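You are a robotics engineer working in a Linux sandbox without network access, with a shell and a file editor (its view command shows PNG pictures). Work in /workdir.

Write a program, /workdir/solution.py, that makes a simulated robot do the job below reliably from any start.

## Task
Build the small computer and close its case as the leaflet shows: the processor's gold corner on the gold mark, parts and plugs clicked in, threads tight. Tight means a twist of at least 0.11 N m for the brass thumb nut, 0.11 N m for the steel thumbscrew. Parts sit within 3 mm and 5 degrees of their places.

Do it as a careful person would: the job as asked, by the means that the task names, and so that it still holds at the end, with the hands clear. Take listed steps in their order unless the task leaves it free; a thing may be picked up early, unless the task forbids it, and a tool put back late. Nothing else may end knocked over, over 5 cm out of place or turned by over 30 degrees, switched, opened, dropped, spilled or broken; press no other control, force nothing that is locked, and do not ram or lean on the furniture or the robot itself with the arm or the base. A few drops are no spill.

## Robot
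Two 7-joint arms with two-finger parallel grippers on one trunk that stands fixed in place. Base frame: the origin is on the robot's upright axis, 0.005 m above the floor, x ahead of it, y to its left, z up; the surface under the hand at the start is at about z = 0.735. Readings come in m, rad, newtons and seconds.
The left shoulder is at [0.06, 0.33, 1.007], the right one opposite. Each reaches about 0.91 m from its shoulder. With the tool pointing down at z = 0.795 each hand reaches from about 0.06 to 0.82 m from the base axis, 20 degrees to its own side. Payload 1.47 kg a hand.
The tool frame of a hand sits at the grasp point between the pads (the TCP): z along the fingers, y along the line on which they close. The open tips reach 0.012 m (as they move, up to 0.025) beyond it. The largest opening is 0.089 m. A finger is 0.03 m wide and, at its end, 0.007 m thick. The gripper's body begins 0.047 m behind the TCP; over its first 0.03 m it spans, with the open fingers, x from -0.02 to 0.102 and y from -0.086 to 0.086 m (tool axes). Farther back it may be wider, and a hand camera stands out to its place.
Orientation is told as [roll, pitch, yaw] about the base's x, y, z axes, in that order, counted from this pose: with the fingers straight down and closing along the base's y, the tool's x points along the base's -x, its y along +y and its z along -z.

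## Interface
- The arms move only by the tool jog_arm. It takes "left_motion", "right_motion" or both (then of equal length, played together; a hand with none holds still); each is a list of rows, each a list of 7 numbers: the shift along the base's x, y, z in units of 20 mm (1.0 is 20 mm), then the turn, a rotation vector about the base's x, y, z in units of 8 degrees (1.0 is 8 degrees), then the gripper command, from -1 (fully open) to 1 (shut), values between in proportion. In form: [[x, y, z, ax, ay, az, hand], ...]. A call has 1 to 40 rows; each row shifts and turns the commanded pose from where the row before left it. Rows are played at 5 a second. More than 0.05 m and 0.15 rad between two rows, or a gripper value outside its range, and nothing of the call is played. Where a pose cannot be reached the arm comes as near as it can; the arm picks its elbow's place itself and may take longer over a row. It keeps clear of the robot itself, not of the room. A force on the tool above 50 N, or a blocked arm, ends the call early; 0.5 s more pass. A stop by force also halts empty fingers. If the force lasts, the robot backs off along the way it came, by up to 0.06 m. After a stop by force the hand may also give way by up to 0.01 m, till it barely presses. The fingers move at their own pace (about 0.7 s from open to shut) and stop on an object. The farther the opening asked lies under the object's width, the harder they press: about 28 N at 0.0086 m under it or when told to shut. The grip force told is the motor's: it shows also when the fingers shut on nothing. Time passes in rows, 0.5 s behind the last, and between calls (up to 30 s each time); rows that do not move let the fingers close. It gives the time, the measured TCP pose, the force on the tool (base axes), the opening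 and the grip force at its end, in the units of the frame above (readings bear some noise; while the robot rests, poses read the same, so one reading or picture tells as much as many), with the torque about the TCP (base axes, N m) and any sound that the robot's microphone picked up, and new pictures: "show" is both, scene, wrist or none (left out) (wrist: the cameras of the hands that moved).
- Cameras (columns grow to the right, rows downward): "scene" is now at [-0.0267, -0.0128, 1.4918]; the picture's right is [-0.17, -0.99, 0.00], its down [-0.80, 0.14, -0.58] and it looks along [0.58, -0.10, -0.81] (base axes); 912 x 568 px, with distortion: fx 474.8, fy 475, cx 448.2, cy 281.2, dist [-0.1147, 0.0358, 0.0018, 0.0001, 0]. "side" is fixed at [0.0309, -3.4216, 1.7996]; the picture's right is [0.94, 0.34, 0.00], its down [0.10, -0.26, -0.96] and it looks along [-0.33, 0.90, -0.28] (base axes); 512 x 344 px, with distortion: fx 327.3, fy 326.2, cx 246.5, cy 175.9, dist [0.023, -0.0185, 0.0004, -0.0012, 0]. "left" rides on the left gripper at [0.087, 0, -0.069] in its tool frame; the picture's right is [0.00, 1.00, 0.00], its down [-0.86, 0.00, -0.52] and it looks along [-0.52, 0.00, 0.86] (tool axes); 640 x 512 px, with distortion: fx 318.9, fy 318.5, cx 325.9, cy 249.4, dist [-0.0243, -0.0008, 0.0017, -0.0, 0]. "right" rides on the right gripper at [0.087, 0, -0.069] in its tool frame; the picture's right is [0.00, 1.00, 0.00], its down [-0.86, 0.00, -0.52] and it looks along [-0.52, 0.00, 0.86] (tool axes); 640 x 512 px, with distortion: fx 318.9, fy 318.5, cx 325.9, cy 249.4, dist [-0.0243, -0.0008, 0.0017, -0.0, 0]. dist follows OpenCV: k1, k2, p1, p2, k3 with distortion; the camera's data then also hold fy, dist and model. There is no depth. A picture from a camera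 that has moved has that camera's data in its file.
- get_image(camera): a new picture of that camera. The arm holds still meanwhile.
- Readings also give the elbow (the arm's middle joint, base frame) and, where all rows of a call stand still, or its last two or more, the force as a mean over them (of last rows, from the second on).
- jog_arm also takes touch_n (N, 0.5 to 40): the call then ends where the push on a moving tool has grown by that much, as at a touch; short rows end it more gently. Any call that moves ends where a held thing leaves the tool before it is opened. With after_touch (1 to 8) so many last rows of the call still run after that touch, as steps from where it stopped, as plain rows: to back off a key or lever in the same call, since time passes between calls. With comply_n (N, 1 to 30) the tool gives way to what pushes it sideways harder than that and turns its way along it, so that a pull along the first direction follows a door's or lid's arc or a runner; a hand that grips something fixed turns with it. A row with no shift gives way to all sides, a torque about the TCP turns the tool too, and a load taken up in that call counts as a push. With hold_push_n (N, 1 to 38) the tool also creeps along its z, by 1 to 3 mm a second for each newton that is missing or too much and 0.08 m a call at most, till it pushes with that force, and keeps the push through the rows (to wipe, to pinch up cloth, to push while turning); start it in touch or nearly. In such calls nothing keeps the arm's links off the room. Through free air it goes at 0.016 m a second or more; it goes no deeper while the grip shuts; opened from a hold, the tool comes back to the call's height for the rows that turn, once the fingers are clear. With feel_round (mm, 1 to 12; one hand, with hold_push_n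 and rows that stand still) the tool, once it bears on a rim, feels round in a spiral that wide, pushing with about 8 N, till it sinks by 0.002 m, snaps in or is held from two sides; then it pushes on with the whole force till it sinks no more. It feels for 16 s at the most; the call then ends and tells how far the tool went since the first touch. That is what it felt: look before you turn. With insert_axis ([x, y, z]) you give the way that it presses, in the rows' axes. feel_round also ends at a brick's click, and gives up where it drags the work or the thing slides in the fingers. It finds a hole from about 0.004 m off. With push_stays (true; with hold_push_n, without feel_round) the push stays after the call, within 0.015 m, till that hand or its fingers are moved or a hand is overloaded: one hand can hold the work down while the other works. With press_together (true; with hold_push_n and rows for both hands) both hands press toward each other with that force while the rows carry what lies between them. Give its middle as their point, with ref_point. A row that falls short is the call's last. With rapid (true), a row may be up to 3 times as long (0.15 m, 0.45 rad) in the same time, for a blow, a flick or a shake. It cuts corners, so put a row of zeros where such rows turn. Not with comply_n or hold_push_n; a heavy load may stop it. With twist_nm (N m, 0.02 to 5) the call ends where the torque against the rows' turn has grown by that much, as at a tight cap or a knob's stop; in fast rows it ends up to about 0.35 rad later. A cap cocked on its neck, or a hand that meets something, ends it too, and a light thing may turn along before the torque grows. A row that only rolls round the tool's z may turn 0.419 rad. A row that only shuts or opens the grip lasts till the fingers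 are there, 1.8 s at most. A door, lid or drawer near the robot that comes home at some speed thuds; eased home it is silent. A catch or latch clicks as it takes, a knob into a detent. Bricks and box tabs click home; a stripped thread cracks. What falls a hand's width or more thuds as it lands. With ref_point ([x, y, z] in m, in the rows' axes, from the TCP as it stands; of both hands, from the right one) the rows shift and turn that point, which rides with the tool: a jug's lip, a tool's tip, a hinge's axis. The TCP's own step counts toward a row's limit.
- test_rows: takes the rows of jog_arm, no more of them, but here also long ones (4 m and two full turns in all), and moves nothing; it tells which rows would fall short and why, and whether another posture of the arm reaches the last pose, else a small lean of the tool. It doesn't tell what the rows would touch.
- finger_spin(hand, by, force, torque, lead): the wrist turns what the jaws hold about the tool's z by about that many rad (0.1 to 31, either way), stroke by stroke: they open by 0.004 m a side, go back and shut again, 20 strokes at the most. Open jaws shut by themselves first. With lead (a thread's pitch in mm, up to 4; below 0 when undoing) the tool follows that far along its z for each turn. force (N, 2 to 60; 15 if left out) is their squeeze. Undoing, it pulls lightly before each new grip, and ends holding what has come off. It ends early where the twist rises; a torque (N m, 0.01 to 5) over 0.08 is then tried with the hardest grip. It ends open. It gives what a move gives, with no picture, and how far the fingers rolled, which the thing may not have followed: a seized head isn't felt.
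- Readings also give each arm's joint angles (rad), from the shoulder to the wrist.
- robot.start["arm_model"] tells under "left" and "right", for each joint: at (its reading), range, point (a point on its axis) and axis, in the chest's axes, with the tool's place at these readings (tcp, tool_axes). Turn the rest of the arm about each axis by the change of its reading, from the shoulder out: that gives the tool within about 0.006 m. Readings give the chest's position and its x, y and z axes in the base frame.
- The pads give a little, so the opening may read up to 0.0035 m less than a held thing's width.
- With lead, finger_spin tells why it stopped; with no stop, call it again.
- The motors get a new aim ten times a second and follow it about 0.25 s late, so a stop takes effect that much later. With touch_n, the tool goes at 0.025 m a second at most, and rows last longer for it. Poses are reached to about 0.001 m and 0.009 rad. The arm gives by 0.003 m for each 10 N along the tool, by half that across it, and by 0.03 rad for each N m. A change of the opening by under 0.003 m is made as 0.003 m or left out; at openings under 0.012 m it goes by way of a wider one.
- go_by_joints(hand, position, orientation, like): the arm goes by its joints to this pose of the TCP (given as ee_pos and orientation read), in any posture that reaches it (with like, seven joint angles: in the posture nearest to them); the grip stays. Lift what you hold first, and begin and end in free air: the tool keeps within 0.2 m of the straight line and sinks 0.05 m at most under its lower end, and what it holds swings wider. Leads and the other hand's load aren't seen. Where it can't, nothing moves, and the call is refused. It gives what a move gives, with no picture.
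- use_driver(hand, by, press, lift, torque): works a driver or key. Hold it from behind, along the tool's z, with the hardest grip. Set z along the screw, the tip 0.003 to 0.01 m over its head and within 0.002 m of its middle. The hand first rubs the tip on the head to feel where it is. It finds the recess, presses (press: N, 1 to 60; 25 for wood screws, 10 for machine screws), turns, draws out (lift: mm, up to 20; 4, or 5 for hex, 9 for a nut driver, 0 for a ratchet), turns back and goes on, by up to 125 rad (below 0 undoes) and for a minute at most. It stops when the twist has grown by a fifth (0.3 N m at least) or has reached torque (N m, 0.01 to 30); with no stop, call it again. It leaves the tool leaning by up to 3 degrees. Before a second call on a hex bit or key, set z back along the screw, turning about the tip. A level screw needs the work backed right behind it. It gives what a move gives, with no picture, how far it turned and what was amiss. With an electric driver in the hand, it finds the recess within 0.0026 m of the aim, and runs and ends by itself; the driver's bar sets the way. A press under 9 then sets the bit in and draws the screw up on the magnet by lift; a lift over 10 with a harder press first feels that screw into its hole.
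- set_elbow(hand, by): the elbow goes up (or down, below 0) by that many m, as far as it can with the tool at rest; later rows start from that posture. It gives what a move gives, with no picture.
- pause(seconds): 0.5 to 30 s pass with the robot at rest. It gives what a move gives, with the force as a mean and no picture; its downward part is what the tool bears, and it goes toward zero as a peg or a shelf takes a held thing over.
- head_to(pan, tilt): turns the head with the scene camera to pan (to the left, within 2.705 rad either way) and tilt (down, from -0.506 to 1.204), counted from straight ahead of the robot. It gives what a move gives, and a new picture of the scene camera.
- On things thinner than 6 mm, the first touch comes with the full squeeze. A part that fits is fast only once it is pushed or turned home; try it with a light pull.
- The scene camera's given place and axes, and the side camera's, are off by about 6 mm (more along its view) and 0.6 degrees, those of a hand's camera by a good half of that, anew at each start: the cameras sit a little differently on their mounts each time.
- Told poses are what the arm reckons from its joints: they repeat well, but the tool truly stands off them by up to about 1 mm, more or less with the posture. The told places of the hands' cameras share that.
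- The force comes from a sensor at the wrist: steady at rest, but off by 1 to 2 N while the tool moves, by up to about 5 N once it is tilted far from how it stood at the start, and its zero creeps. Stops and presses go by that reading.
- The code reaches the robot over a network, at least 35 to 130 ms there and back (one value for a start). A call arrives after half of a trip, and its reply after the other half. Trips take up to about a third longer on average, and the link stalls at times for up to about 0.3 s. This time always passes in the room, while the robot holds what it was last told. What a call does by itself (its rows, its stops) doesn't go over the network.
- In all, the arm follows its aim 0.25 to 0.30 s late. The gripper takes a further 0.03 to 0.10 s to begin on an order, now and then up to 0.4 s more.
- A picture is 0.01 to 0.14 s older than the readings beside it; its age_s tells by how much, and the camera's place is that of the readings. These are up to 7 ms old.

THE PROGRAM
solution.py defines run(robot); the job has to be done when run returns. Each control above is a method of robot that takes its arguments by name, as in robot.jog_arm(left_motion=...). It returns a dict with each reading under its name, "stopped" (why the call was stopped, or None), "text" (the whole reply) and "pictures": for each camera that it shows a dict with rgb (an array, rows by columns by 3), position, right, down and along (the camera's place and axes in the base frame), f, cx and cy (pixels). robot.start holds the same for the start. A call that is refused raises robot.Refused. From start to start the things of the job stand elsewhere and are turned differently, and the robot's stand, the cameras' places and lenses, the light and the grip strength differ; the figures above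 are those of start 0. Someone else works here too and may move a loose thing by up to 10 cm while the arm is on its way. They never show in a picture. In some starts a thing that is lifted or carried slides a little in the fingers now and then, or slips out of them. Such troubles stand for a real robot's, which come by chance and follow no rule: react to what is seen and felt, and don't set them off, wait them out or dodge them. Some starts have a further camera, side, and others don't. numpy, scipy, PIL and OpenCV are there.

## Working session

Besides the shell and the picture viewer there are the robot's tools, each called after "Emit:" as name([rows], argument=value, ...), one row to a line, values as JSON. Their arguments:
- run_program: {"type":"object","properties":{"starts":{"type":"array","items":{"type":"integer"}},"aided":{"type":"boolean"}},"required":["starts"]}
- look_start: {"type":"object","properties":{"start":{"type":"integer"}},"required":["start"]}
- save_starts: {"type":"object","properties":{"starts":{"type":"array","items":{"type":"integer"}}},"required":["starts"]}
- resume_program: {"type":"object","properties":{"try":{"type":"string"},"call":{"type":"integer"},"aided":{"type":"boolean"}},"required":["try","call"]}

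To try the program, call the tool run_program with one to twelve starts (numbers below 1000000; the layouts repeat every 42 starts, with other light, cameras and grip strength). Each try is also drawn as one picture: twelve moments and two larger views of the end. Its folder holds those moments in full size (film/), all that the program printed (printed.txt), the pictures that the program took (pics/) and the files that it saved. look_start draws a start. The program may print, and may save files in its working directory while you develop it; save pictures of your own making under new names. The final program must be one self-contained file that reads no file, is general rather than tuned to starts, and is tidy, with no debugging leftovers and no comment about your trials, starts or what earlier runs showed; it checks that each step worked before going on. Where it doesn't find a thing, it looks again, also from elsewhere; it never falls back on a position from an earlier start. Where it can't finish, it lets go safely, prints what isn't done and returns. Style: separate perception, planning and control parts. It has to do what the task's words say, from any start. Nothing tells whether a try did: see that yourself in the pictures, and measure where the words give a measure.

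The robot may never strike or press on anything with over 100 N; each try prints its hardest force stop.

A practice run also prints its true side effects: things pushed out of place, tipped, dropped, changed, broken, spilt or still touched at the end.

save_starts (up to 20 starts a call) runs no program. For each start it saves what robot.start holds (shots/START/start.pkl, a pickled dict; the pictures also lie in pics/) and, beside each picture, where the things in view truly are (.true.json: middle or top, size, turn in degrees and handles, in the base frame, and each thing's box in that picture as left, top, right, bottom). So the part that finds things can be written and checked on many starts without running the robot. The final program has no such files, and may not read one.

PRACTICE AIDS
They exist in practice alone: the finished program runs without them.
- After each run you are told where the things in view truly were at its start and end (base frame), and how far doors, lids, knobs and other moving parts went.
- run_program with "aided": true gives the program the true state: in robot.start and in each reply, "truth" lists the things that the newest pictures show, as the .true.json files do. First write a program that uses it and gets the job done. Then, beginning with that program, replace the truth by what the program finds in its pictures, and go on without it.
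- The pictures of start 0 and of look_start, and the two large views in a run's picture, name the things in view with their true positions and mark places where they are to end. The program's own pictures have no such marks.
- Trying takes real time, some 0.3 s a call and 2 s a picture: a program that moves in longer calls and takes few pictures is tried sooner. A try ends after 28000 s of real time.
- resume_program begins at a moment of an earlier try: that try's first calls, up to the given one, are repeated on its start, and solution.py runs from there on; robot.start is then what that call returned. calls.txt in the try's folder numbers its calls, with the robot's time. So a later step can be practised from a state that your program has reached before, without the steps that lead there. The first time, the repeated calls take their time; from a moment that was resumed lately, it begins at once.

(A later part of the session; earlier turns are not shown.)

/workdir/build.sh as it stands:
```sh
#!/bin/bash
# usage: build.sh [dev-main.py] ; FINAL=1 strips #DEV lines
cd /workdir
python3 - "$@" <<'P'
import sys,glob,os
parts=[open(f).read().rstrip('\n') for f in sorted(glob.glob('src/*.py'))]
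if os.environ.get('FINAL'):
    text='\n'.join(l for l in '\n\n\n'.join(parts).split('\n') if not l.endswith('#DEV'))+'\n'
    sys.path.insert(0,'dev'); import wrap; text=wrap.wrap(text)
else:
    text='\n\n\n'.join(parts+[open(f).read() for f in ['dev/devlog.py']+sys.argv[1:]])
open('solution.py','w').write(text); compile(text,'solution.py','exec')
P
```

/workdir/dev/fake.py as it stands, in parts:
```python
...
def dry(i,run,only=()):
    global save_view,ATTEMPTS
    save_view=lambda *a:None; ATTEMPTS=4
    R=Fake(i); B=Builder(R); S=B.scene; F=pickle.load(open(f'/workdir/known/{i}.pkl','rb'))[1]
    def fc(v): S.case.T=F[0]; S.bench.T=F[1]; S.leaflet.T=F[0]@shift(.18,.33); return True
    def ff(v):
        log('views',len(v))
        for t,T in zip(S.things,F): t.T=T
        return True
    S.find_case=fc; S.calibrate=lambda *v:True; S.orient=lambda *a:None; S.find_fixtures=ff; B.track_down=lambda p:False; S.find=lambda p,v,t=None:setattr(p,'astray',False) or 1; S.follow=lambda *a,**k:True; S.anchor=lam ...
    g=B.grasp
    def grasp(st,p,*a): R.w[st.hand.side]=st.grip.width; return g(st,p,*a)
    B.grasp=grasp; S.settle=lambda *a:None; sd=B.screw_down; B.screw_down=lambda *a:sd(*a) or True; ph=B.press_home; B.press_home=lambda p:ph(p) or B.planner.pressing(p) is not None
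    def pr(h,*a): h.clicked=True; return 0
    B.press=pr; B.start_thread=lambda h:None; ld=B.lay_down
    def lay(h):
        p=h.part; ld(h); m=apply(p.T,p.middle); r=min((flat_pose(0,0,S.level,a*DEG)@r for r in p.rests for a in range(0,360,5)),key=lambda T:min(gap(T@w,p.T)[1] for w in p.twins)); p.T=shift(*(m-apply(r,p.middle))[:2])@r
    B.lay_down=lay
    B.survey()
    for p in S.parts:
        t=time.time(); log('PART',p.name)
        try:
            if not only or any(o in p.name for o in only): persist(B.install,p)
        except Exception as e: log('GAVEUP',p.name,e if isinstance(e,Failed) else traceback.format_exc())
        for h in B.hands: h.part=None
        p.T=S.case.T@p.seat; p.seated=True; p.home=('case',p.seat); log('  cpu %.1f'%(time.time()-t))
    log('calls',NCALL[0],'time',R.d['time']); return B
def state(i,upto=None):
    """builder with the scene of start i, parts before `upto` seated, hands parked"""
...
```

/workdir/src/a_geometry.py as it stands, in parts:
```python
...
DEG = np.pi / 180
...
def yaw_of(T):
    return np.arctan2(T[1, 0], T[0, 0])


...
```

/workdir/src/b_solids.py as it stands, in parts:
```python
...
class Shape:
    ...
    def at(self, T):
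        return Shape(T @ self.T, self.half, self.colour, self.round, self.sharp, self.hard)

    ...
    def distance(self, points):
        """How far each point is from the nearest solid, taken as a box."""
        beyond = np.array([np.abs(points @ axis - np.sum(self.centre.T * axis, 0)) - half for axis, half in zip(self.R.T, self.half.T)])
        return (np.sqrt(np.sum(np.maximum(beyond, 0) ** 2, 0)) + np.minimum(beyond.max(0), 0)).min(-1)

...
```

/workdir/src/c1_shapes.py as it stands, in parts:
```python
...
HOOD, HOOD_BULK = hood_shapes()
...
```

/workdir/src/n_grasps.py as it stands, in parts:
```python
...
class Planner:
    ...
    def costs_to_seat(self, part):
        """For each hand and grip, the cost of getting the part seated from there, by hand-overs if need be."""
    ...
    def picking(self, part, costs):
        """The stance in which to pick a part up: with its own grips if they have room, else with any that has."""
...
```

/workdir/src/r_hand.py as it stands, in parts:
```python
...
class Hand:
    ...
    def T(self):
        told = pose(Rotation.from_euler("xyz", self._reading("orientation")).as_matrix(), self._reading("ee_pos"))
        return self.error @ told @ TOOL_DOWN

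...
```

```bash
cd /workdir && cat src/s_skills.py
```

```text
ATTEMPTS = 16
LEEWAY = 1.8 * MM  # how well the height of a held part is known
TIGHT = 0.16       # N m
LEAD_PULL = 8      # N, the most that a plug may pull on its lead
LEAST_STROKES, MOST_STROKES, STROKE_ANGLES = 6, 60, np.linspace(0, STROKE, 15)
CASE_GRIP, CASE_DRAW = pinch((-112, -25, 19), -Z, X, 2)[0], 0.037
BOARD_TOUCH = pinch((-78, 35, BOARD_TOP), -Z, Y, 0)[0]
CELL_ROLLS = [20 * DEG] * 22  # the round cell clicks in only one way up
WIDE_STATIONS = (-0.15, -0.5), (0.15, -0.17), (0.15, 0.17), (-0.15, 0.5)  # camera places, as shares of its height
CLOSE_STATIONS = (-0.1, -0.2), (-0.1, 0.2), (0.2, 0)


@dataclass
class Overview:
    """A hand's views of the bench from when a part still lay at a pose."""
    part: Part = None
    T: np.ndarray = None
    hand: Hand = None
    views: list = ()
    lifted: bool = False


class Builder:
    """The skills of the two hands. Each one checks its result and raises Failed if that is amiss."""

    def __init__(self, robot):
        readings = dict(robot.start)
        self.hands = [Hand(robot, side, readings) for side in ("left", "right")]
        self.scene = Scene(parts_in_order())
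        self.planner = Planner(self.scene, self.hands)
        self.search_distances = itertools.cycle((0.38, 0.3, 0.5))
        self.overview, self.case_drawn = Overview(), False

    def holder(self):
        """The hand that holds a part, if one does."""
        return next((hand for hand in self.hands if hand.part), None)

    def look(self, hand):
        return hand.look(self.planner.partner(hand))

    def look_at_case(self, *hands):
        """A view by each hand, with the arms' errors taken out by the look of the case."""
        for hand in hands:
            hand.correct(inverse(hand.error))
        views = [self.look(hand) for hand in hands]
        for hand, view, change in zip(hands, views, self.scene.anchor(views)):
            hand.correct(change)
            view.correct(change)
        return views

    def rise(self, hand):
        """Lifts a hand until it is clear of everything."""
        if hand.at_lead and not hand.part:
            self.withdraw(hand)
        clear = self.planner.way_up(hand)
        if gap(clear, hand.aim)[0] > 0:
            hand.glide(clear, rest=0)

    def go(self, hand, *poses):
        """Brings a hand to the first pose from above, in a posture that suits the later ones too."""
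        self.rise(hand)
        if not self.planner.partner(hand).part:
            self.park(self.planner.partner(hand))
        plan = functools.partial(self.planner.route, hand, poses)
        try:
            if not hand.travel(plan):
                self.park(hand)
                if not hand.travel(plan):
                    raise Blocked(f"the {hand.side} arm has no free way")
            if gap(hand.aim, poses[0])[0] > 0.003:
                hand.glide(poses[0], touch_n=8)
        except Blocked:
            self.planner.failures.append((hand, poses[:2][-1]))
            raise

    def carry(self, hand, goal, then):
        """Takes the held part to a goal, from where the tool will go on through other poses."""
        self.park(self.planner.partner(hand))
        way = self.planner.carrying(hand.part, hand.part.T, goal)
        if not way:
            return self.go(hand, goal @ hand.grip.T, *then)
        guard = {"touch_n": LEAD_PULL} if hand.part.has_lead else {}
        hand.glide(*(T @ hand.grip.T for T in way), pace=0.08, **guard)

    def is_parked(self, hand):
        return gap(hand.T, self.planner.parking(hand))[0] < 0.03

    def park(self, hand):
        if not self.is_parked(hand):
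            self.rise(hand)
            hand.travel(lambda: self.planner.route(hand, [self.planner.parking(hand)]))

    def prepare_to_view(self, hand):
        self.park(self.planner.partner(hand))
        self.rise(hand)
        hand.set_opening(0)

    def view_from(self, hand, target, sights):
        """A view from the first of some sights that the hand gets to, in a list that is empty if it gets to none."""
        self.rise(hand)
        return [self.look(hand)] if hand.travel(lambda: self.planner.route_to_see(hand, target, sights)) else []

    def view_from_above(self, hand, target, distance):
        sights = [(bearing(180, tilt), distance + further, [bearing(side)])
                  for further in (0, 0.06) for tilt in (0, 15, 30) for side in (0, -50, 50)]
        return self.view_from(hand, target, sights)

    def view_bench(self, hand, distance=0.45):
        """Views of the hand's half of the bench."""
        self.prepare_to_view(hand)
        inner, outer = (0.1, 0.4) if hand.side == "left" else (-0.16, -0.42)
        return [view for x, y in ((-0.17, outer), (0.14, outer), (0.19, inner), (-0.17, inner))
                for view in self.view_from_above(hand, apply(self.scene.case.T, (x, y, 0)), distance)]

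    def view_case(self, hand):
        """Views of the case from all sides."""
        yaw, side, views = yaw_of(self.scene.case.T) / DEG, 1 if hand.side == "left" else -1, []
        for azimuth, tilt, toward in ((180, 30, 60), (90, 30, 0), (0, 15, 0), (-90, 15, -90), (150, 30, -135)):
            sights = [(bearing(yaw + side * azimuth, tilt * share), distance, [bearing(yaw + side * toward * share)])
                      for share in (1, 0.6) for distance in (0.27, 0.31, 0.35, 0.39)]
            views += self.view_from(hand, apply(self.scene.case.T, (0, 0.02, 0.02)), sights)
        return views

    def view_under_hood(self, hand):
        """Views into the open side of the hood, while that stands on the bench."""
        T = self.scene.hood.T
        sights = [(bearing(yaw_of(T) / DEG, tilt), distance, [-Z, T[:3, 1], -T[:3, 1]]) for tilt in (55, 40) for distance in (0.32, 0.42)]
        return [view for y in (-0.09, 0.09) if not self.scene.hood.seated for view in self.view_from(hand, apply(T, (0.05, y, 0)), sights)]

    def view_touching(self, hand):
        """A view of the case while the finger tips touch its board: it ties the camera to the fingers."""
        T = self.scene.case.T @ BOARD_TOUCH.T
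        self.go(hand, backward(T, 0.012), T)
        touched = hand.touch(-Z * 0.02, 2.5, 0.006)
        view = self.look(hand)
        view.touch = apply(hand.T, Z * tip_reach(0)) if touched else None
        return view

    def survey(self):
        """Finds the case, calibrates both cameras on it and finds everything else."""
        left, scene = self.hands[0], self.scene
        self.park(self.hands[1])
        left.set_opening(0)
        if not any(scene.find_case(self.view_from_above(left, np.array((x, y, BENCH_HEIGHT)), 0.45))
                   for x, y in ((0.52, 0.05), (0.6, -0.05), (0.42, 0), (0.55, 0.15))):
            raise Failed("the case was not found")
        views = [view for hand in self.hands for view in self.view_bench(hand) + self.view_case(hand)]
        if not scene.calibrate(views, (7, 7, 8), (0.3, 0.3, 2)):
            raise Failed("the cameras could not be calibrated")
        if not scene.find_fixtures(views):
            views += [view for hand in self.hands for view in self.view_bench(hand, 0.55)]
            if not scene.find_fixtures(views):
                raise Failed("the hood or a holder was not found")
        scene.calibrate(views + [self.view_touching(hand) for hand in self.hands[::-1]], 1.5, 0.2)
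        for part in sorted(scene.parts, key=lambda part: -np.prod(part.bounds.half)):
            if part.T is None:
                scene.find(part, views)
            elif part.shape is PROCESSOR:
                scene.orient(part, views)

    def view_round(self, point, height, stations=CLOSE_STATIONS, hand=None):
        """Views from stations above and round a place on the bench, by the nearer hand unless one is named."""
        hand = hand or self.hands[int(point[1] < 0)]
        self.prepare_to_view(hand)
        return [view for place in point[:2] + height * np.array(stations)
                for view in self.view_from_above(hand, np.r_[place, self.scene.level], height)]

    def take_overview(self, hand, part):
        """Looks at the bench before a part is first lifted, so that the part can be traced if it falls."""
        last = self.overview
        if part is self.scene.hood:
            self.overview = Overview()
        elif last.part is not part or not last.lifted and np.any(np.greater(gap(last.T, part.T), (0.006, 0.2))):
            views = self.view_round((part.centre + self.scene.case.centre) / 2, 0.45, WIDE_STATIONS, hand)
            self.overview = Overview(part, part.T, hand, views)
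            self.scene.follow_case(views)

    def find_in(self, part, views, trace=None):
        """Finds a part in some views, after a closer look if they leave a doubt; tells whether it was found."""
        merit = self.scene.find(part, views, trace)
        if LEAST_MERIT < merit < SURE_MERIT:
            merit = self.scene.find(part, views + self.view_round(part.centre, 0.24 + part.size), trace)
        return merit > LEAST_MERIT

    def track_down(self, part):
        """Looks for a part where the bench has changed since the overview; tells whether it was found."""
        hand, pairs = self.overview.hand, []
        self.prepare_to_view(hand)
        for earlier in self.overview.views:
            if hand.travel(functools.partial(self.planner.route_to, hand, earlier.joints)):
                pairs.append((self.look(hand), earlier))
        views = [view for view, _ in pairs]
        self.scene.follow_case(views)
        trace = Trace(part, self.overview.T, pairs, self.scene.bench.placed, self.scene.scenery(part))
        views += [view for spot in trace.spots for view in self.view_round(spot, 0.28 + part.size)]
        note_trace(self, part, pairs, views)  #DEV
        return self.find_in(part, views, trace)

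    def search(self, part, views=()):
        """Looks for a part that has left its place: by its trace, round that place, then all over the bench."""
        part.home, part.origin = part.home or part.origin, None
        scene, views = self.scene, list(views)
        if self.overview.part is part and self.overview.lifted and self.track_down(part):
            return
        if part.T is not None:
            views += self.view_round(part.centre, 0.33 + part.size)
            standing = flat_pose(*part.T[:2, 3], scene.level, yaw_of(part.T))
            if part is scene.hood and not part.home and scene.find_near(part, [standing], 90, views):
                part.astray = False
                return
            if scene.find(part, views) > SURE_MERIT:
                return
        distance = next(self.search_distances)
        views += [view for hand in self.hands for view in self.view_bench(hand, distance) + self.view_under_hood(hand)]
        part.astray = not self.find_in(part, views)
        if part.astray:
            part.misses.clear()
            raise Failed(f"the {part.name} was not found")

    def confirm_neighbours(self, part):
        """Looks whether the loose parts beside a part lie where they were seen; those that do not are forgotten."""
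        near = [other for other in self.scene.loose_parts() if other is not part and other.placed.distance(part.centre) < part.size + 0.03]
        views = near and self.view_round(part.centre, 0.28 + part.size)
        for other in near:
            if self.scene.follow_resting(other, views) < 0.35 or other.placed.clearance(part.placed) < -0.004:
                other.T = None
        return all(other.T is not None for other in near)

    def back_off(self, hand, part, reason):
        """Gives up a grasp, and notes that it failed."""
        self.planner.failures.append((hand, hand.aim))
        part.misses.append(part.T)
        part.astray = True
        hand.jog([backward(hand.aim, APPROACH)], touch_n=7)
        raise Failed(reason)

    def grasp(self, stance, part):
        """Goes in along the fingers, shuts them and checks that they hold the part. If not, it may lie a little deeper."""
        hand, excess = stance.hand, 0.002
        if part.shape is PROCESSOR or self.planner.partner(hand).part:  # The processor's board stands out round its lid, and a part in the other hand cannot give way.
            excess = 0.0036
        if hand.jog([stance.tool(part.T, 0.035)], rest=0, touch_n=8)["short"]:
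            self.back_off(hand, part, "the hand did not get to it")
        hand.at_lead = part.has_lead
        for deeper in (0, 0.002):
            T = stance.tool(part.T, -deeper)
            if hand.touch((T - hand.aim)[:3, 3], 6, 0.02) and gap(hand.T, T)[0] > 0.003 + deeper:
                self.back_off(hand, part, "the fingers met something")
            hand.set_opening(0)
            if max(-0.004, MM - stance.grip.width) < hand.width - stance.grip.width < excess:
                break
            if hand.width < MM:
                hand.jog([backward(hand.aim, 0.003)])
            hand.set_opening(stance.opening)
        else:
            self.back_off(hand, part, "the fingers missed it")
        centred = twist_between(T, hand.T) * (1, 0, 1, 0, 1, 0)
        hand.part, hand.grip, hand.fumbles = part, Grip(twisted(stance.grip.T, centred), stance.grip.width), 0
        part.origin, part.home = part.home, None

    def lift(self, hand, height):
        """Lifts the held part with a light pull. If it does not come, it is on its thread already or else it is let go."""
        part, low = hand.part, hand.aim
        part.engaged = False
        for _ in range(2):
            if not hand.jog([shift(z=height) @ low], touch_n=14)["stopped"] and (hand.aim - hand.T)[2, 3] < 0.007:
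                return
            hand.jog([low], pace=0.03)
            part.engaged = self.scene.is_on_thread(part)
            if part.engaged:
                return
        hand.let_go(min(hand.width + 0.008, WIDEST))
        self.back_off(hand, part, f"the {part.name} is caught")

    def pick(self, part, plan):
        """Picks a part up after a close look, in the stance that `plan` gives; tells that stance."""
        views = []
        for least_support, leeway in ((0.44, 0.004), (0.4, 0.004), (0, 0.006), (0, 0.012)):
            if part.T is None or part.astray:
                self.search(part, views)
            stance, planned = plan(), part.T
            if stance is None:
                part.astray = True
                part.misses.append(part.T)
                if not part.home and self.planner.is_free(part) and self.confirm_neighbours(part):
                    self.drag(part)
                self.planner.graze = min(self.planner.graze + 0.5 * MM, 2 * MM)
                raise Failed(f"the fingers have no room to take the {part.name}")
            hand, T = stance.hand, stance.tool(part.T)
            log("  pick", hand.side, [*part.grips, *part.spare_grips, stance.grip].index(stance.grip), "cost %.2f width %.1f open %.1f" % (stance.cost, stance.grip.width * 1e3, stance.opening * 1e3), pp(T))  #DEV
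            self.take_overview(hand, part)
< truncated lines 293-406 >
...rt, views, hand.T @ shift(z=0.015))
        self.scene.orient(hand.part, views)
        hand.grip = Grip(inverse(hand.part.T) @ hand.T, hand.grip.width)

    def hand_over(self, giver, costs):
        """Passes the held part to the other hand, or sets it aside if that cannot take it."""
        part, taker = giver.part, self.planner.partner(giver)
        self.see_held(giver, [self.look(giver)])
        takings = sorted(self.planner.takings(part, giver, giver.grip, costs), key=lambda taking: taking.cost)[:6]
        meetings = [(*self.planner.meeting(giver, taking), taking) for taking in takings]
        meeting, cost, taking = min(meetings, key=lambda option: option[1] + option[2].cost, default=(None, np.inf, None))
        if not np.isfinite(cost):
            self.set_aside(giver)
            return self.planner.failures.append((giver, giver.aim))
        log("  hand over", (*part.grips, *part.spare_grips).index(taking.grip), "cost %.2f + %.2f" % (taking.cost, cost), pp(meeting @ giver.grip.T), pp(taking.tool(meeting)))  #DEV
        self.carry(giver, meeting, [meeting @ giver.grip.backed(APPROACH)])
        self.rise(taker)
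        taker.set_opening(taking.opening)
        later = self.planner.carrying(part, part.T, self.scene.case.T @ part.seat)
        self.go(taker, taking.tool(part.T, 0.035) @ shift(z=-0.075), *map(taking.tool, [part.T, *later]))
        taker.glide(taking.tool(part.T, 0.035))
        view = self.look(taker)
        self.see_held(giver, [self.look(giver), view])
        if part.shape is not CELL:
            sight = facing(unit(part.centre - view.eye), Z, part.centre)
            self.scene.follow(part, [view], (1.2, 1.2, 0.5), 0.7, sight, (3, 3, 2, 1, 1, 1))
        if gap(meeting, part.T)[1] > 20 * DEG:
            raise Failed(f"the {part.name} is held otherwise than it seemed")
        if part.shape is PROCESSOR:  # with nothing firm behind it, the finger tips would ride over its low edge
            taking.grip = Grip(taking.grip.backed(-0.002), taking.grip.width)
        self.grasp(taking, part)
        giver.let_go(min(giver.grip.width + GIVING_SLACK, WIDEST))
        giver.jog([backward(giver.aim, 2 * APPROACH)])
        giver.at_lead = False
        if part.shape is PROCESSOR:
            self.see_held(taker, [self.look(taker)])

    def watch(self, hand):
        """Turns the other hand's camera on a held part; tells that hand."""
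        watcher = self.planner.partner(hand)
        self.rise(watcher)
        watcher.set_opening(0)
        watcher.travel(lambda: self.planner.route_to_watch(hand))
        log("  watch", "NOWATCH" * int(self.is_parked(watcher)))  #DEV
        return watcher

    def line_up(self, hand, place):
        """Brings the held part close over its place in the case, as both cameras see it."""
        part, watcher = hand.part, self.watch(hand)
        for _ in range(3):
            self.see_held(hand, self.look_at_case(hand, watcher))
            error = twist_between(self.scene.case.T @ place, part.T)
            log("  over seat", tw(self.scene.case.T @ place, part.T))  #DEV
            if gap(self.scene.case.T @ place, part.T)[1] > 15 * DEG:
                raise Failed(f"the {part.name} is held otherwise than it seemed")
            if np.hypot(*error[:2]) < 0.003 and np.linalg.norm(error[3:5]) < 3 * DEG:
                break
            hand.glide(shift(z=part.depth + HOVER) @ self.scene.case.T @ place @ hand.grip.T, touch_n=9)
        hand.glide(shift(z=part.depth + 0.002) @ self.scene.case.T @ place @ hand.grip.T, pace=0.02, rest=2)

    def lower(self, hand, seat, zero):
        """Lowers the held part until it rests in its seat. Where it sticks it is wiggled ever wider; past the rim it is also pushed."""
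        part, home = hand.part, seat @ hand.grip.T
        rim, floor = home[2, 3] + part.depth - LEEWAY, home[2, 3] + part.rest + part.drop + LEEWAY
        lowest, free = np.inf, True
        for radius in np.array((0, 0.6, 1.2, 1.8, 2.6)) * MM:
            if radius:
                hand.wiggle(shift(z=(hand.T - home)[2, 3]) @ home, radius)
                free, lowest = hand.T[2, 3] < lowest - 0.8 * MM, min(lowest, hand.T[2, 3])
                log("  wiggled %.1f" % (radius * 1e3), tw(seat, part.T), hand._reading("moment"))  #DEV
                hand.ease()
            if free and lowest > floor:
                hand.touch(Z * ((home - hand.T)[2, 3] - 0.003), 3, 0.006 + part.depth / 20)
                lowest = min(lowest, hand.T[2, 3])
                log("  down?", tw(seat, part.T))  #DEV
            if part.clicks and lowest < rim + MM * bool(radius):
                lowest = min(lowest, self.press(hand, zero, home[2, 3] - 0.002, 22))
            past_rim = lowest < rim and not part.has_lead and part.shape is not SCREW
            if hand.clicked or lowest < floor and (radius > MM or past_rim):
                return
        hand.glide(shift(z=part.depth + HOVER) @ home, pace=0.03)
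        raise Failed(f"the {part.name} did not go into its seat")

    def press(self, hand, zero, floor, most):
        """Presses down, harder step by step, until there is a click or the tool has sunk to a height. Tells how low it got."""
        force = 7
        while force <= most and not hand.clicked and hand.T[2, 3] > floor:
            before = hand.T[2, 3]
            hand.bear_down(force, zero)
            log("    pressed", force, hand.force - zero, hand._reading("moment"), "sank %.1f" % ((before - hand.T[2, 3]) * 1e3), "over floor %.1f" % ((hand.T[2, 3] - floor) * 1e3), hand.clicked)  #DEV
            force += 5 * (hand.T[2, 3] > before - 1.2 * MM)
        lowest = hand.T[2, 3]
        hand.ease()
        return lowest

    def roll(self, hand, seat, angle):
        """Turns the cell by an angle in its holder."""
        middle = seat @ shift(*hand.part.middle)
        upright = min((seat @ grip.T for grip in hand.part.grips[2:]), key=lambda T: gap(T, hand.T)[1])
        back, forth = (middle @ turn(X * side * angle / 2) @ inverse(middle) @ upright for side in (-1, 1))
        hand.set_opening(0.012)
        hand.glide(back, rest=0)
        if not hand.clicked:
            hand.set_opening(0)
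            hand.glide(shift(z=0.004) @ back, shift(z=0.004) @ forth)

    def click_in(self, hand, seat, zero):
        """Presses the held part home and tells whether it clicked. If not, it must rest squarely and be fit for a press on its top."""
        part = hand.part
        for angle in itertools.takewhile(lambda _: not hand.clicked, [0] + CELL_ROLLS * (part.shape is CELL)):
            if angle:
                self.roll(hand, seat, angle)
            self.press(hand, zero, hand.T[2, 3] - 0.006, part.most)
        if not hand.clicked:
            part.T = resting = shift(z=part.rest) @ seat
            self.see_held(hand, [self.look(each) for each in self.hands])
            if not part.presses or np.any(np.greater(gap(resting, part.T), (0.0025, 3.5 * DEG))):
                hand.touch(Z * part.depth, 5, 0.01)
                hand.ease()
                if not hand.clicked:
                    raise Failed(f"the {part.name} did not click in")
        return hand.clicked

    def release(self, hand, opening):
        """Lets go of a part in its seat. At the power plug a finger then touches the memory module, so the hand steps aside."""
        part = hand.part
        hand.let_go(min(opening, hand.grip.width + 0.012))
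        if part and part.shape is POWER_PLUG:
            hand.touch(-0.0035 * self.scene.case.T[:3, 1], 9, 0.02)
        self.withdraw(hand)

    def withdraw(self, hand):
        """Lifts the opened fingers off a part. A plug's lead may hang on them, so they first slide out from under it."""
        if not hand.at_lead:
            return hand.glide(shift(z=0.04) @ hand.aim, pace=0.05)
        low, hand.at_lead = hand.aim, False
        for pull, (x, y) in itertools.product((4, 7), ((-20, 0), (-10, -2), (-35, -2), (-35, -6), (10, 0), (-45, 0))):
            hand.jog([shift(*self.scene.case.T[:3, :3] @ (x, y, 3) * MM) @ low], touch_n=pull + 3)
            if not hand.touch(Z * 0.09, pull, 0.025):
                return
            hand.jog([shift(z=low[2, 3] - hand.aim[2, 3]) @ hand.aim], touch_n=7)
        raise Stuck("the lead is caught on the fingers")

    def press_home(self, part):
        """Clicks in a part that rests in its seat, with the finger tips on its top; tells whether it clicked."""
        stance = self.planner.pressing(part)
        if stance is None:
            return False
        hand, T = stance.hand, stance.tool(self.scene.case.T @ part.seat)
        self.rise(hand)
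        hand.set_opening(stance.grip.width)
        self.go(hand, shift(z=0.012) @ T, T)
        zero, hand.clicked = hand.force, False
        hand.touch(-Z * 0.015, 3, 0.01)
        log("  top at", tw(T, hand.T))  #DEV
        if (hand.T - T)[2, 3] < part.rest + 2 * LEEWAY:
            self.press(hand, zero, hand.T[2, 3] - 0.007, part.most)
        hand.glide(shift(z=0.03) @ hand.aim, pace=0.05)
        return hand.clicked

    def start_thread(self, hand):
        """Turns the held part onto its thread, and tries with a light pull whether that holds it."""
        hand.jog([hand.loaded(hand.part.T @ turn(-Z * angle) @ hand.grip.T, 3 * Z) for angle in STROKE_ANGLES])
        hand.ease()
        low = hand.aim
        if not hand.touch(Z * 0.008, 4, 0.01):
            raise Failed(f"the {hand.part.name} did not take its thread")
        hand.jog([low], pace=0.03)

    def screw_down(self, hand, seat):
        """Starts the thread, then turns stroke by stroke with a new grip on its axis. Tells whether it ran down and ended tight."""
        part = hand.part
        self.park(self.planner.partner(hand))
        self.start_thread(hand)
        log("  started", tw(seat, part.T))  #DEV
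        axes = [facing(seat[:3, 2], side * hand.T[:3, 0], seat[:3, 3]) for side in (1, -1)]
        axis, grip = min(itertools.product(axes, part.grips), key=lambda pair: gap(pair[0] @ pair[1].T, hand.T)[1] + 0.01 * pair[1].cost)
        arc, stops = [axis @ turn(Z * angle) @ grip.T for angle in STROKE_ANGLES], []
        log("  centre by", tw(hand.T, arc[0]))  #DEV
        while len(stops) < MOST_STROKES and (stops[-2:] != [True, True] or gap(hand.T, arc[-1])[1] > STROKE / 2):
            hand.set_opening(grip.width + 0.008)
            hand.glide(*(T for T in arc if gap(T, arc[-1])[1] < gap(hand.T, arc[-1])[1]), rest=0)
            hand.set_opening(0)
            m0 = hand._reading("moment")  #DEV
            stops.append(bool(hand.jog(arc[-2::-1], rest=0, twist_nm=TIGHT)["stopped"]))
            log("  stroke", len(stops), stops[-1], "turned %.2f" % gap(hand.T, arc[-1])[1], "F", hand.force, "M", m0, hand._reading("moment") - m0)  #DEV
        hand.let_go(grip.width + 0.008)
        return LEAST_STROKES * (not part.engaged) < len(stops) < MOST_STROKES

    def check_seat(self, part, place):
        """Whether a part that was let go is seen to lie in its place."""
        views = self.look_at_case(*(hand for hand in self.hands if not self.is_parked(hand)))
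        part.T = self.scene.case.T @ place
        support = self.scene.follow(part, views, 1, 1)
        if not part.rest:
            self.scene.orient(part, views)
        log("  RESULT", part.name, tw(self.scene.case.T @ place, part.T))  #DEV
        return support > 0.4 and self.scene.is_in_place(part)

    def put_in(self, stance):
        """Sets the held part into its seat, fastens it there and checks that."""
        hand, part, case = stance.hand, stance.hand.part, self.scene.case
        place = part.seat @ stance.twin
        log("  seat", "cost %.2f open %.1f" % (stance.cost, stance.opening * 1e3), pp(case.T @ place @ hand.grip.T))  #DEV
        if part.shape is POWER_PLUG:
            self.carry(hand, case.T @ part.meeting, [])
            self.see_held(hand, self.look_at_case(hand, self.watch(hand)))
        if not part.engaged:
            self.carry(hand, case.T @ shift(-part.standoff, 0, part.depth + HOVER) @ place, [stance.tool(case.T @ part.seat), *stance.later])
            self.line_up(hand, place)
        seat, zero = case.T @ place, hand.force
        hand.clicked, part.origin = False, ("case", shift(z=part.rest / 2) @ place)
        if not part.engaged:
            self.lower(hand, seat, zero)
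        log("  FELT", part.name, tw(seat, part.T))  #DEV
        part.seated = self.screw_down(hand, seat) if part.threaded else part.clicks and self.click_in(hand, seat, zero)
        self.release(hand, stance.opening)
        in_place = self.check_seat(part, place)
        if not part.rest:
            part.seated = in_place
        elif part.clicks and not hand.clicked:
            part.seated = False
            part.seated = self.press_home(part)
        if not part.seated:
            part.astray = True
            self.scene.orient(part, [], doubted=self.scene.is_in_place(part, 0.005))
            raise Failed(f"the {part.name} is not fast in its seat")
        self.park(self.planner.partner(hand))

    def take_stock(self, part):
        """Makes sure of what the hands hold after a failure, and of where a part is."""
        for hand in self.hands:
            if hand.part:
                hand.fumbles += 1
                hand.set_opening(0)
                self.lift(hand, 0.01)
            most_fumbles = 2 if self.planner.is_free(part) else ATTEMPTS
            if hand.part and (hand.part is not part or part.engaged or hand.fumbles > most_fumbles):
                self.set_aside(hand)
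        if self.holder():
            part.astray = False
        elif not part.seated and (part.T is None or part.astray):
            self.search(part)
            part.seated = not part.rest and self.scene.is_in_place(part)

    def bring_in(self, part):
        """Takes a part to its seat, from where it lies or from the hand that has it."""
        if not self.holder():
            self.make_room(part)
        costs = self.planner.costs_to_seat(part)
        for _ in range(5):
            hand = self.holder() or self.pick(part, lambda: self.planner.picking(part, costs)).hand
            stance = self.planner.seating(part, hand, hand.grip)
            if stance:
                return self.put_in(stance)
            self.hand_over(hand, costs)
        raise Failed(f"no grip was found that can seat the {part.name}")

    def install(self, part):
        part.attempts += 1
        self.take_stock(part)
        if not part.seated:
            self.bring_in(part)
        part.home, part.astray = ("case", self.scene.nearest_place(part)), False
        self.scene.move(self.scene.case, self.scene.case.T)
        self.planner.failures.clear()

    def stand_clear(self):
        """Lays down whatever is still held and takes both hands away."""
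        for hand in self.hands:
            if hand.part:
                self.set_aside(hand)
        for hand in self.hands:
            self.park(hand)
```

```bash
cd /workdir && cat > /tmp/t130.py <<'E'
exec(open('/workdir/dev/lab.py').read()); exec(open('/workdir/dev/fake.py').read())
B,S,P,p=state(130,'rear thumb nut')
print('hood',S.hood.T[:3,3],yaw_of(S.hood.T)/DEG,'level',S.level)
for q in S.parts:
    if 'nut' in q.name:
        print(q.name,q.T[:3,3]*1000,q.T[2,:3], HOOD_BULK.at(S.hood.T).distance(q.centre))
        t=time.time(); c=P.costs_to_seat(q); st=P.picking(q,c); print(st and (st.cost,st.hand.side),time.time()-t)
E
OMP_NUM_THREADS=1 timeout 300 python3 /tmp/t130.py 2>&1 | grep -v "^      #"; grep -nE "hood|moved|swept" runs/033_start130/log.txt | head -12 | cut -c1-260
```

```text
hood [ 0.64 -0.43  0.75] 170.91358820519014 level 0.7460914453606751
rear thumb nut [ 400.56 -111.66  750.08] [-0.99 -0.    0.13] 0.17537807929118931
(9.65795564839037, 'left') 8.53380560874939
front thumb nut [ 483.83 -179.09  750.1 ] [-0.99  0.    0.13] 0.10152794417170119
(3.5045553667096345, 'left') 4.503899335861206
28:  swept [([637, -425], 0.36), ([636, -427], 0.34), ([715, -438], 0.18)]
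29:search hood (0.71 s0.66 c0.78 p0.00 n4548 [ 637. -426.  822.]) (0.71 s0.66 c0.78 p0.00 n4548 [ 637. -426.  822.]) (0.09 s0.08 c0.75 p0.00 n5604 [ 637. -426.  822.])
30:  swept [([806, 392], 0.3)]
32:  swept [([396, -10], 0.22)]
34:  swept [([428, 389], 0.24)]
36:  swept [([616, 339], 0.22)]
48:  swept [([444, 553], 0.29), ([740, 72], 0.11), ([490, 408], 0.07), ([437, -117], 0.06)]
50:  swept [([444, 553], 0.18), ([740, 72], 0.15), ([248, 300], 0.11), ([408, 252], 0.08)]
55:  swept [([738, 70], 0.3), ([466, 536], 0.05), ([422, 246], 0.04), ([424, -124], 0.04)]
57:  swept [([755, 76], 0.17), ([675, 173], 0.11), ([502, 552], 0.09), ([420, -134], 0.06)]
62:  swept [([404, 240], 0.33), ([458, 364], 0.12), ([468, -195], 0.12), ([388, -149], 0.08)]
64:  swept [([404, 240], 0.37), ([416, -124], 0.16), ([448, -168], 0.14), ([458, 364], 0.13)]
```

```bash
cd /workdir && sed -i 's/S.find_case=fc;/S.follow_case=lambda v:None; S.find_case=fc;/' dev/fake.py && FINAL=1 ./build.sh && python3 dev/lint.py && wc -l solution.py && grep -nE "log\(|#DEV|pickle|open\(|note_|save_view" solution.py; python3 -c "
import importlib.util,time
t=time.time(); s=importlib.util.spec_from_file_location('s','/workdir/solution.py'); m=importlib.util.module_from_spec(s); import sys; sys.modules['s']=m; s.loader.exec_module(m); print('ok',time.time()-t)"; cat src/t_job.py; cp solution.py backups/final_1400.py; df -h /workdir | tail -1; free -m | head -2; ps aux --sort=-%cpu | head -4 | cut -c1-150
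```

```text
lint done 120
3133 solution.py
906:    apart = np.log((np.asarray(rgb, np.float32) + 15) / (np.asarray(colour, np.float32) + 15))
908:    leeway = (0.04 + 0.4 * np.var(np.log(np.add(colour, 15)), -1)).astype(np.float32)
955:    logs = np.log(rgb.astype(np.float32) + 15)
1041:    red, _, blue = np.log(view.sample(view.project(points)) + 15).transpose(2, 0, 1)
1054:    return np.log(view.sample(pixels[None])[0] + 15) / depth.mean() if np.all(free & view.shows(pixels)) else 0 * points
1100:    new, old = (np.log(cv2.GaussianBlur(rgb.astype(np.float32), (0, 0), 0.8) + 30) for rgb in (view.rgb, old))
2099:        def is_open(step):
ok 0.35750746726989746
SETBACKS = Failed, ValueError, IndexError, cv2.error  # the last three come of views that show nothing of use


def persist(skill, *arguments):
    """Tries a skill until it works; if it never does, the last failure stands."""
    for attempts_left in reversed(range(ATTEMPTS)):
        try:
            return skill(*arguments)
        except SETBACKS:
            log("FAILED", traceback.format_exc(0 if isinstance(sys.exc_info()[1], Failed) else 9).strip())  #DEV
            if not attempts_left:
                raise


def run(robot):
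    builder = Builder(robot)
    try:
        try:
            persist(builder.survey)
            for part in builder.scene.parts:
                persist(builder.install, part)
        except SETBACKS as failure:
            print(f"Gave up, as {failure}.")
        persist(builder.stand_clear)
    except (*SETBACKS, Stuck) as failure:
        print(f"The hands stay where they are, as {failure}.")
    missing = [part.name for part in builder.scene.parts if not part.seated]
    print(f"Not done: {', '.join(missing)}." if missing else "The computer is built and its case is closed.")
/dev/vda        252G   37G   45G  45% /
               total        used        free      shared  buff/cache   available
Mem:            3984         471        2997          13         811        3513
USER       PID %CPU %MEM    VSZ   RSS TTY      STAT START   TIME COMMAND
root         1  0.7  0.3  68080 15624 ?        S<Ll Jan04   9:09 /process_api --firecracker-init --addr 0.0.0.0:2024 --max-ws-buffer-size 32768 --bloc
root     17629  0.1  0.0      0     0 ?        I    13:51   0:00 [kdamond.0]
```

```bash
cd /workdir && cmp solution.py backups/final_1400.py && echo same && ls -d runs/039* runs/040* 2>/dev/null
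```

```text
same
runs/039_start147
```

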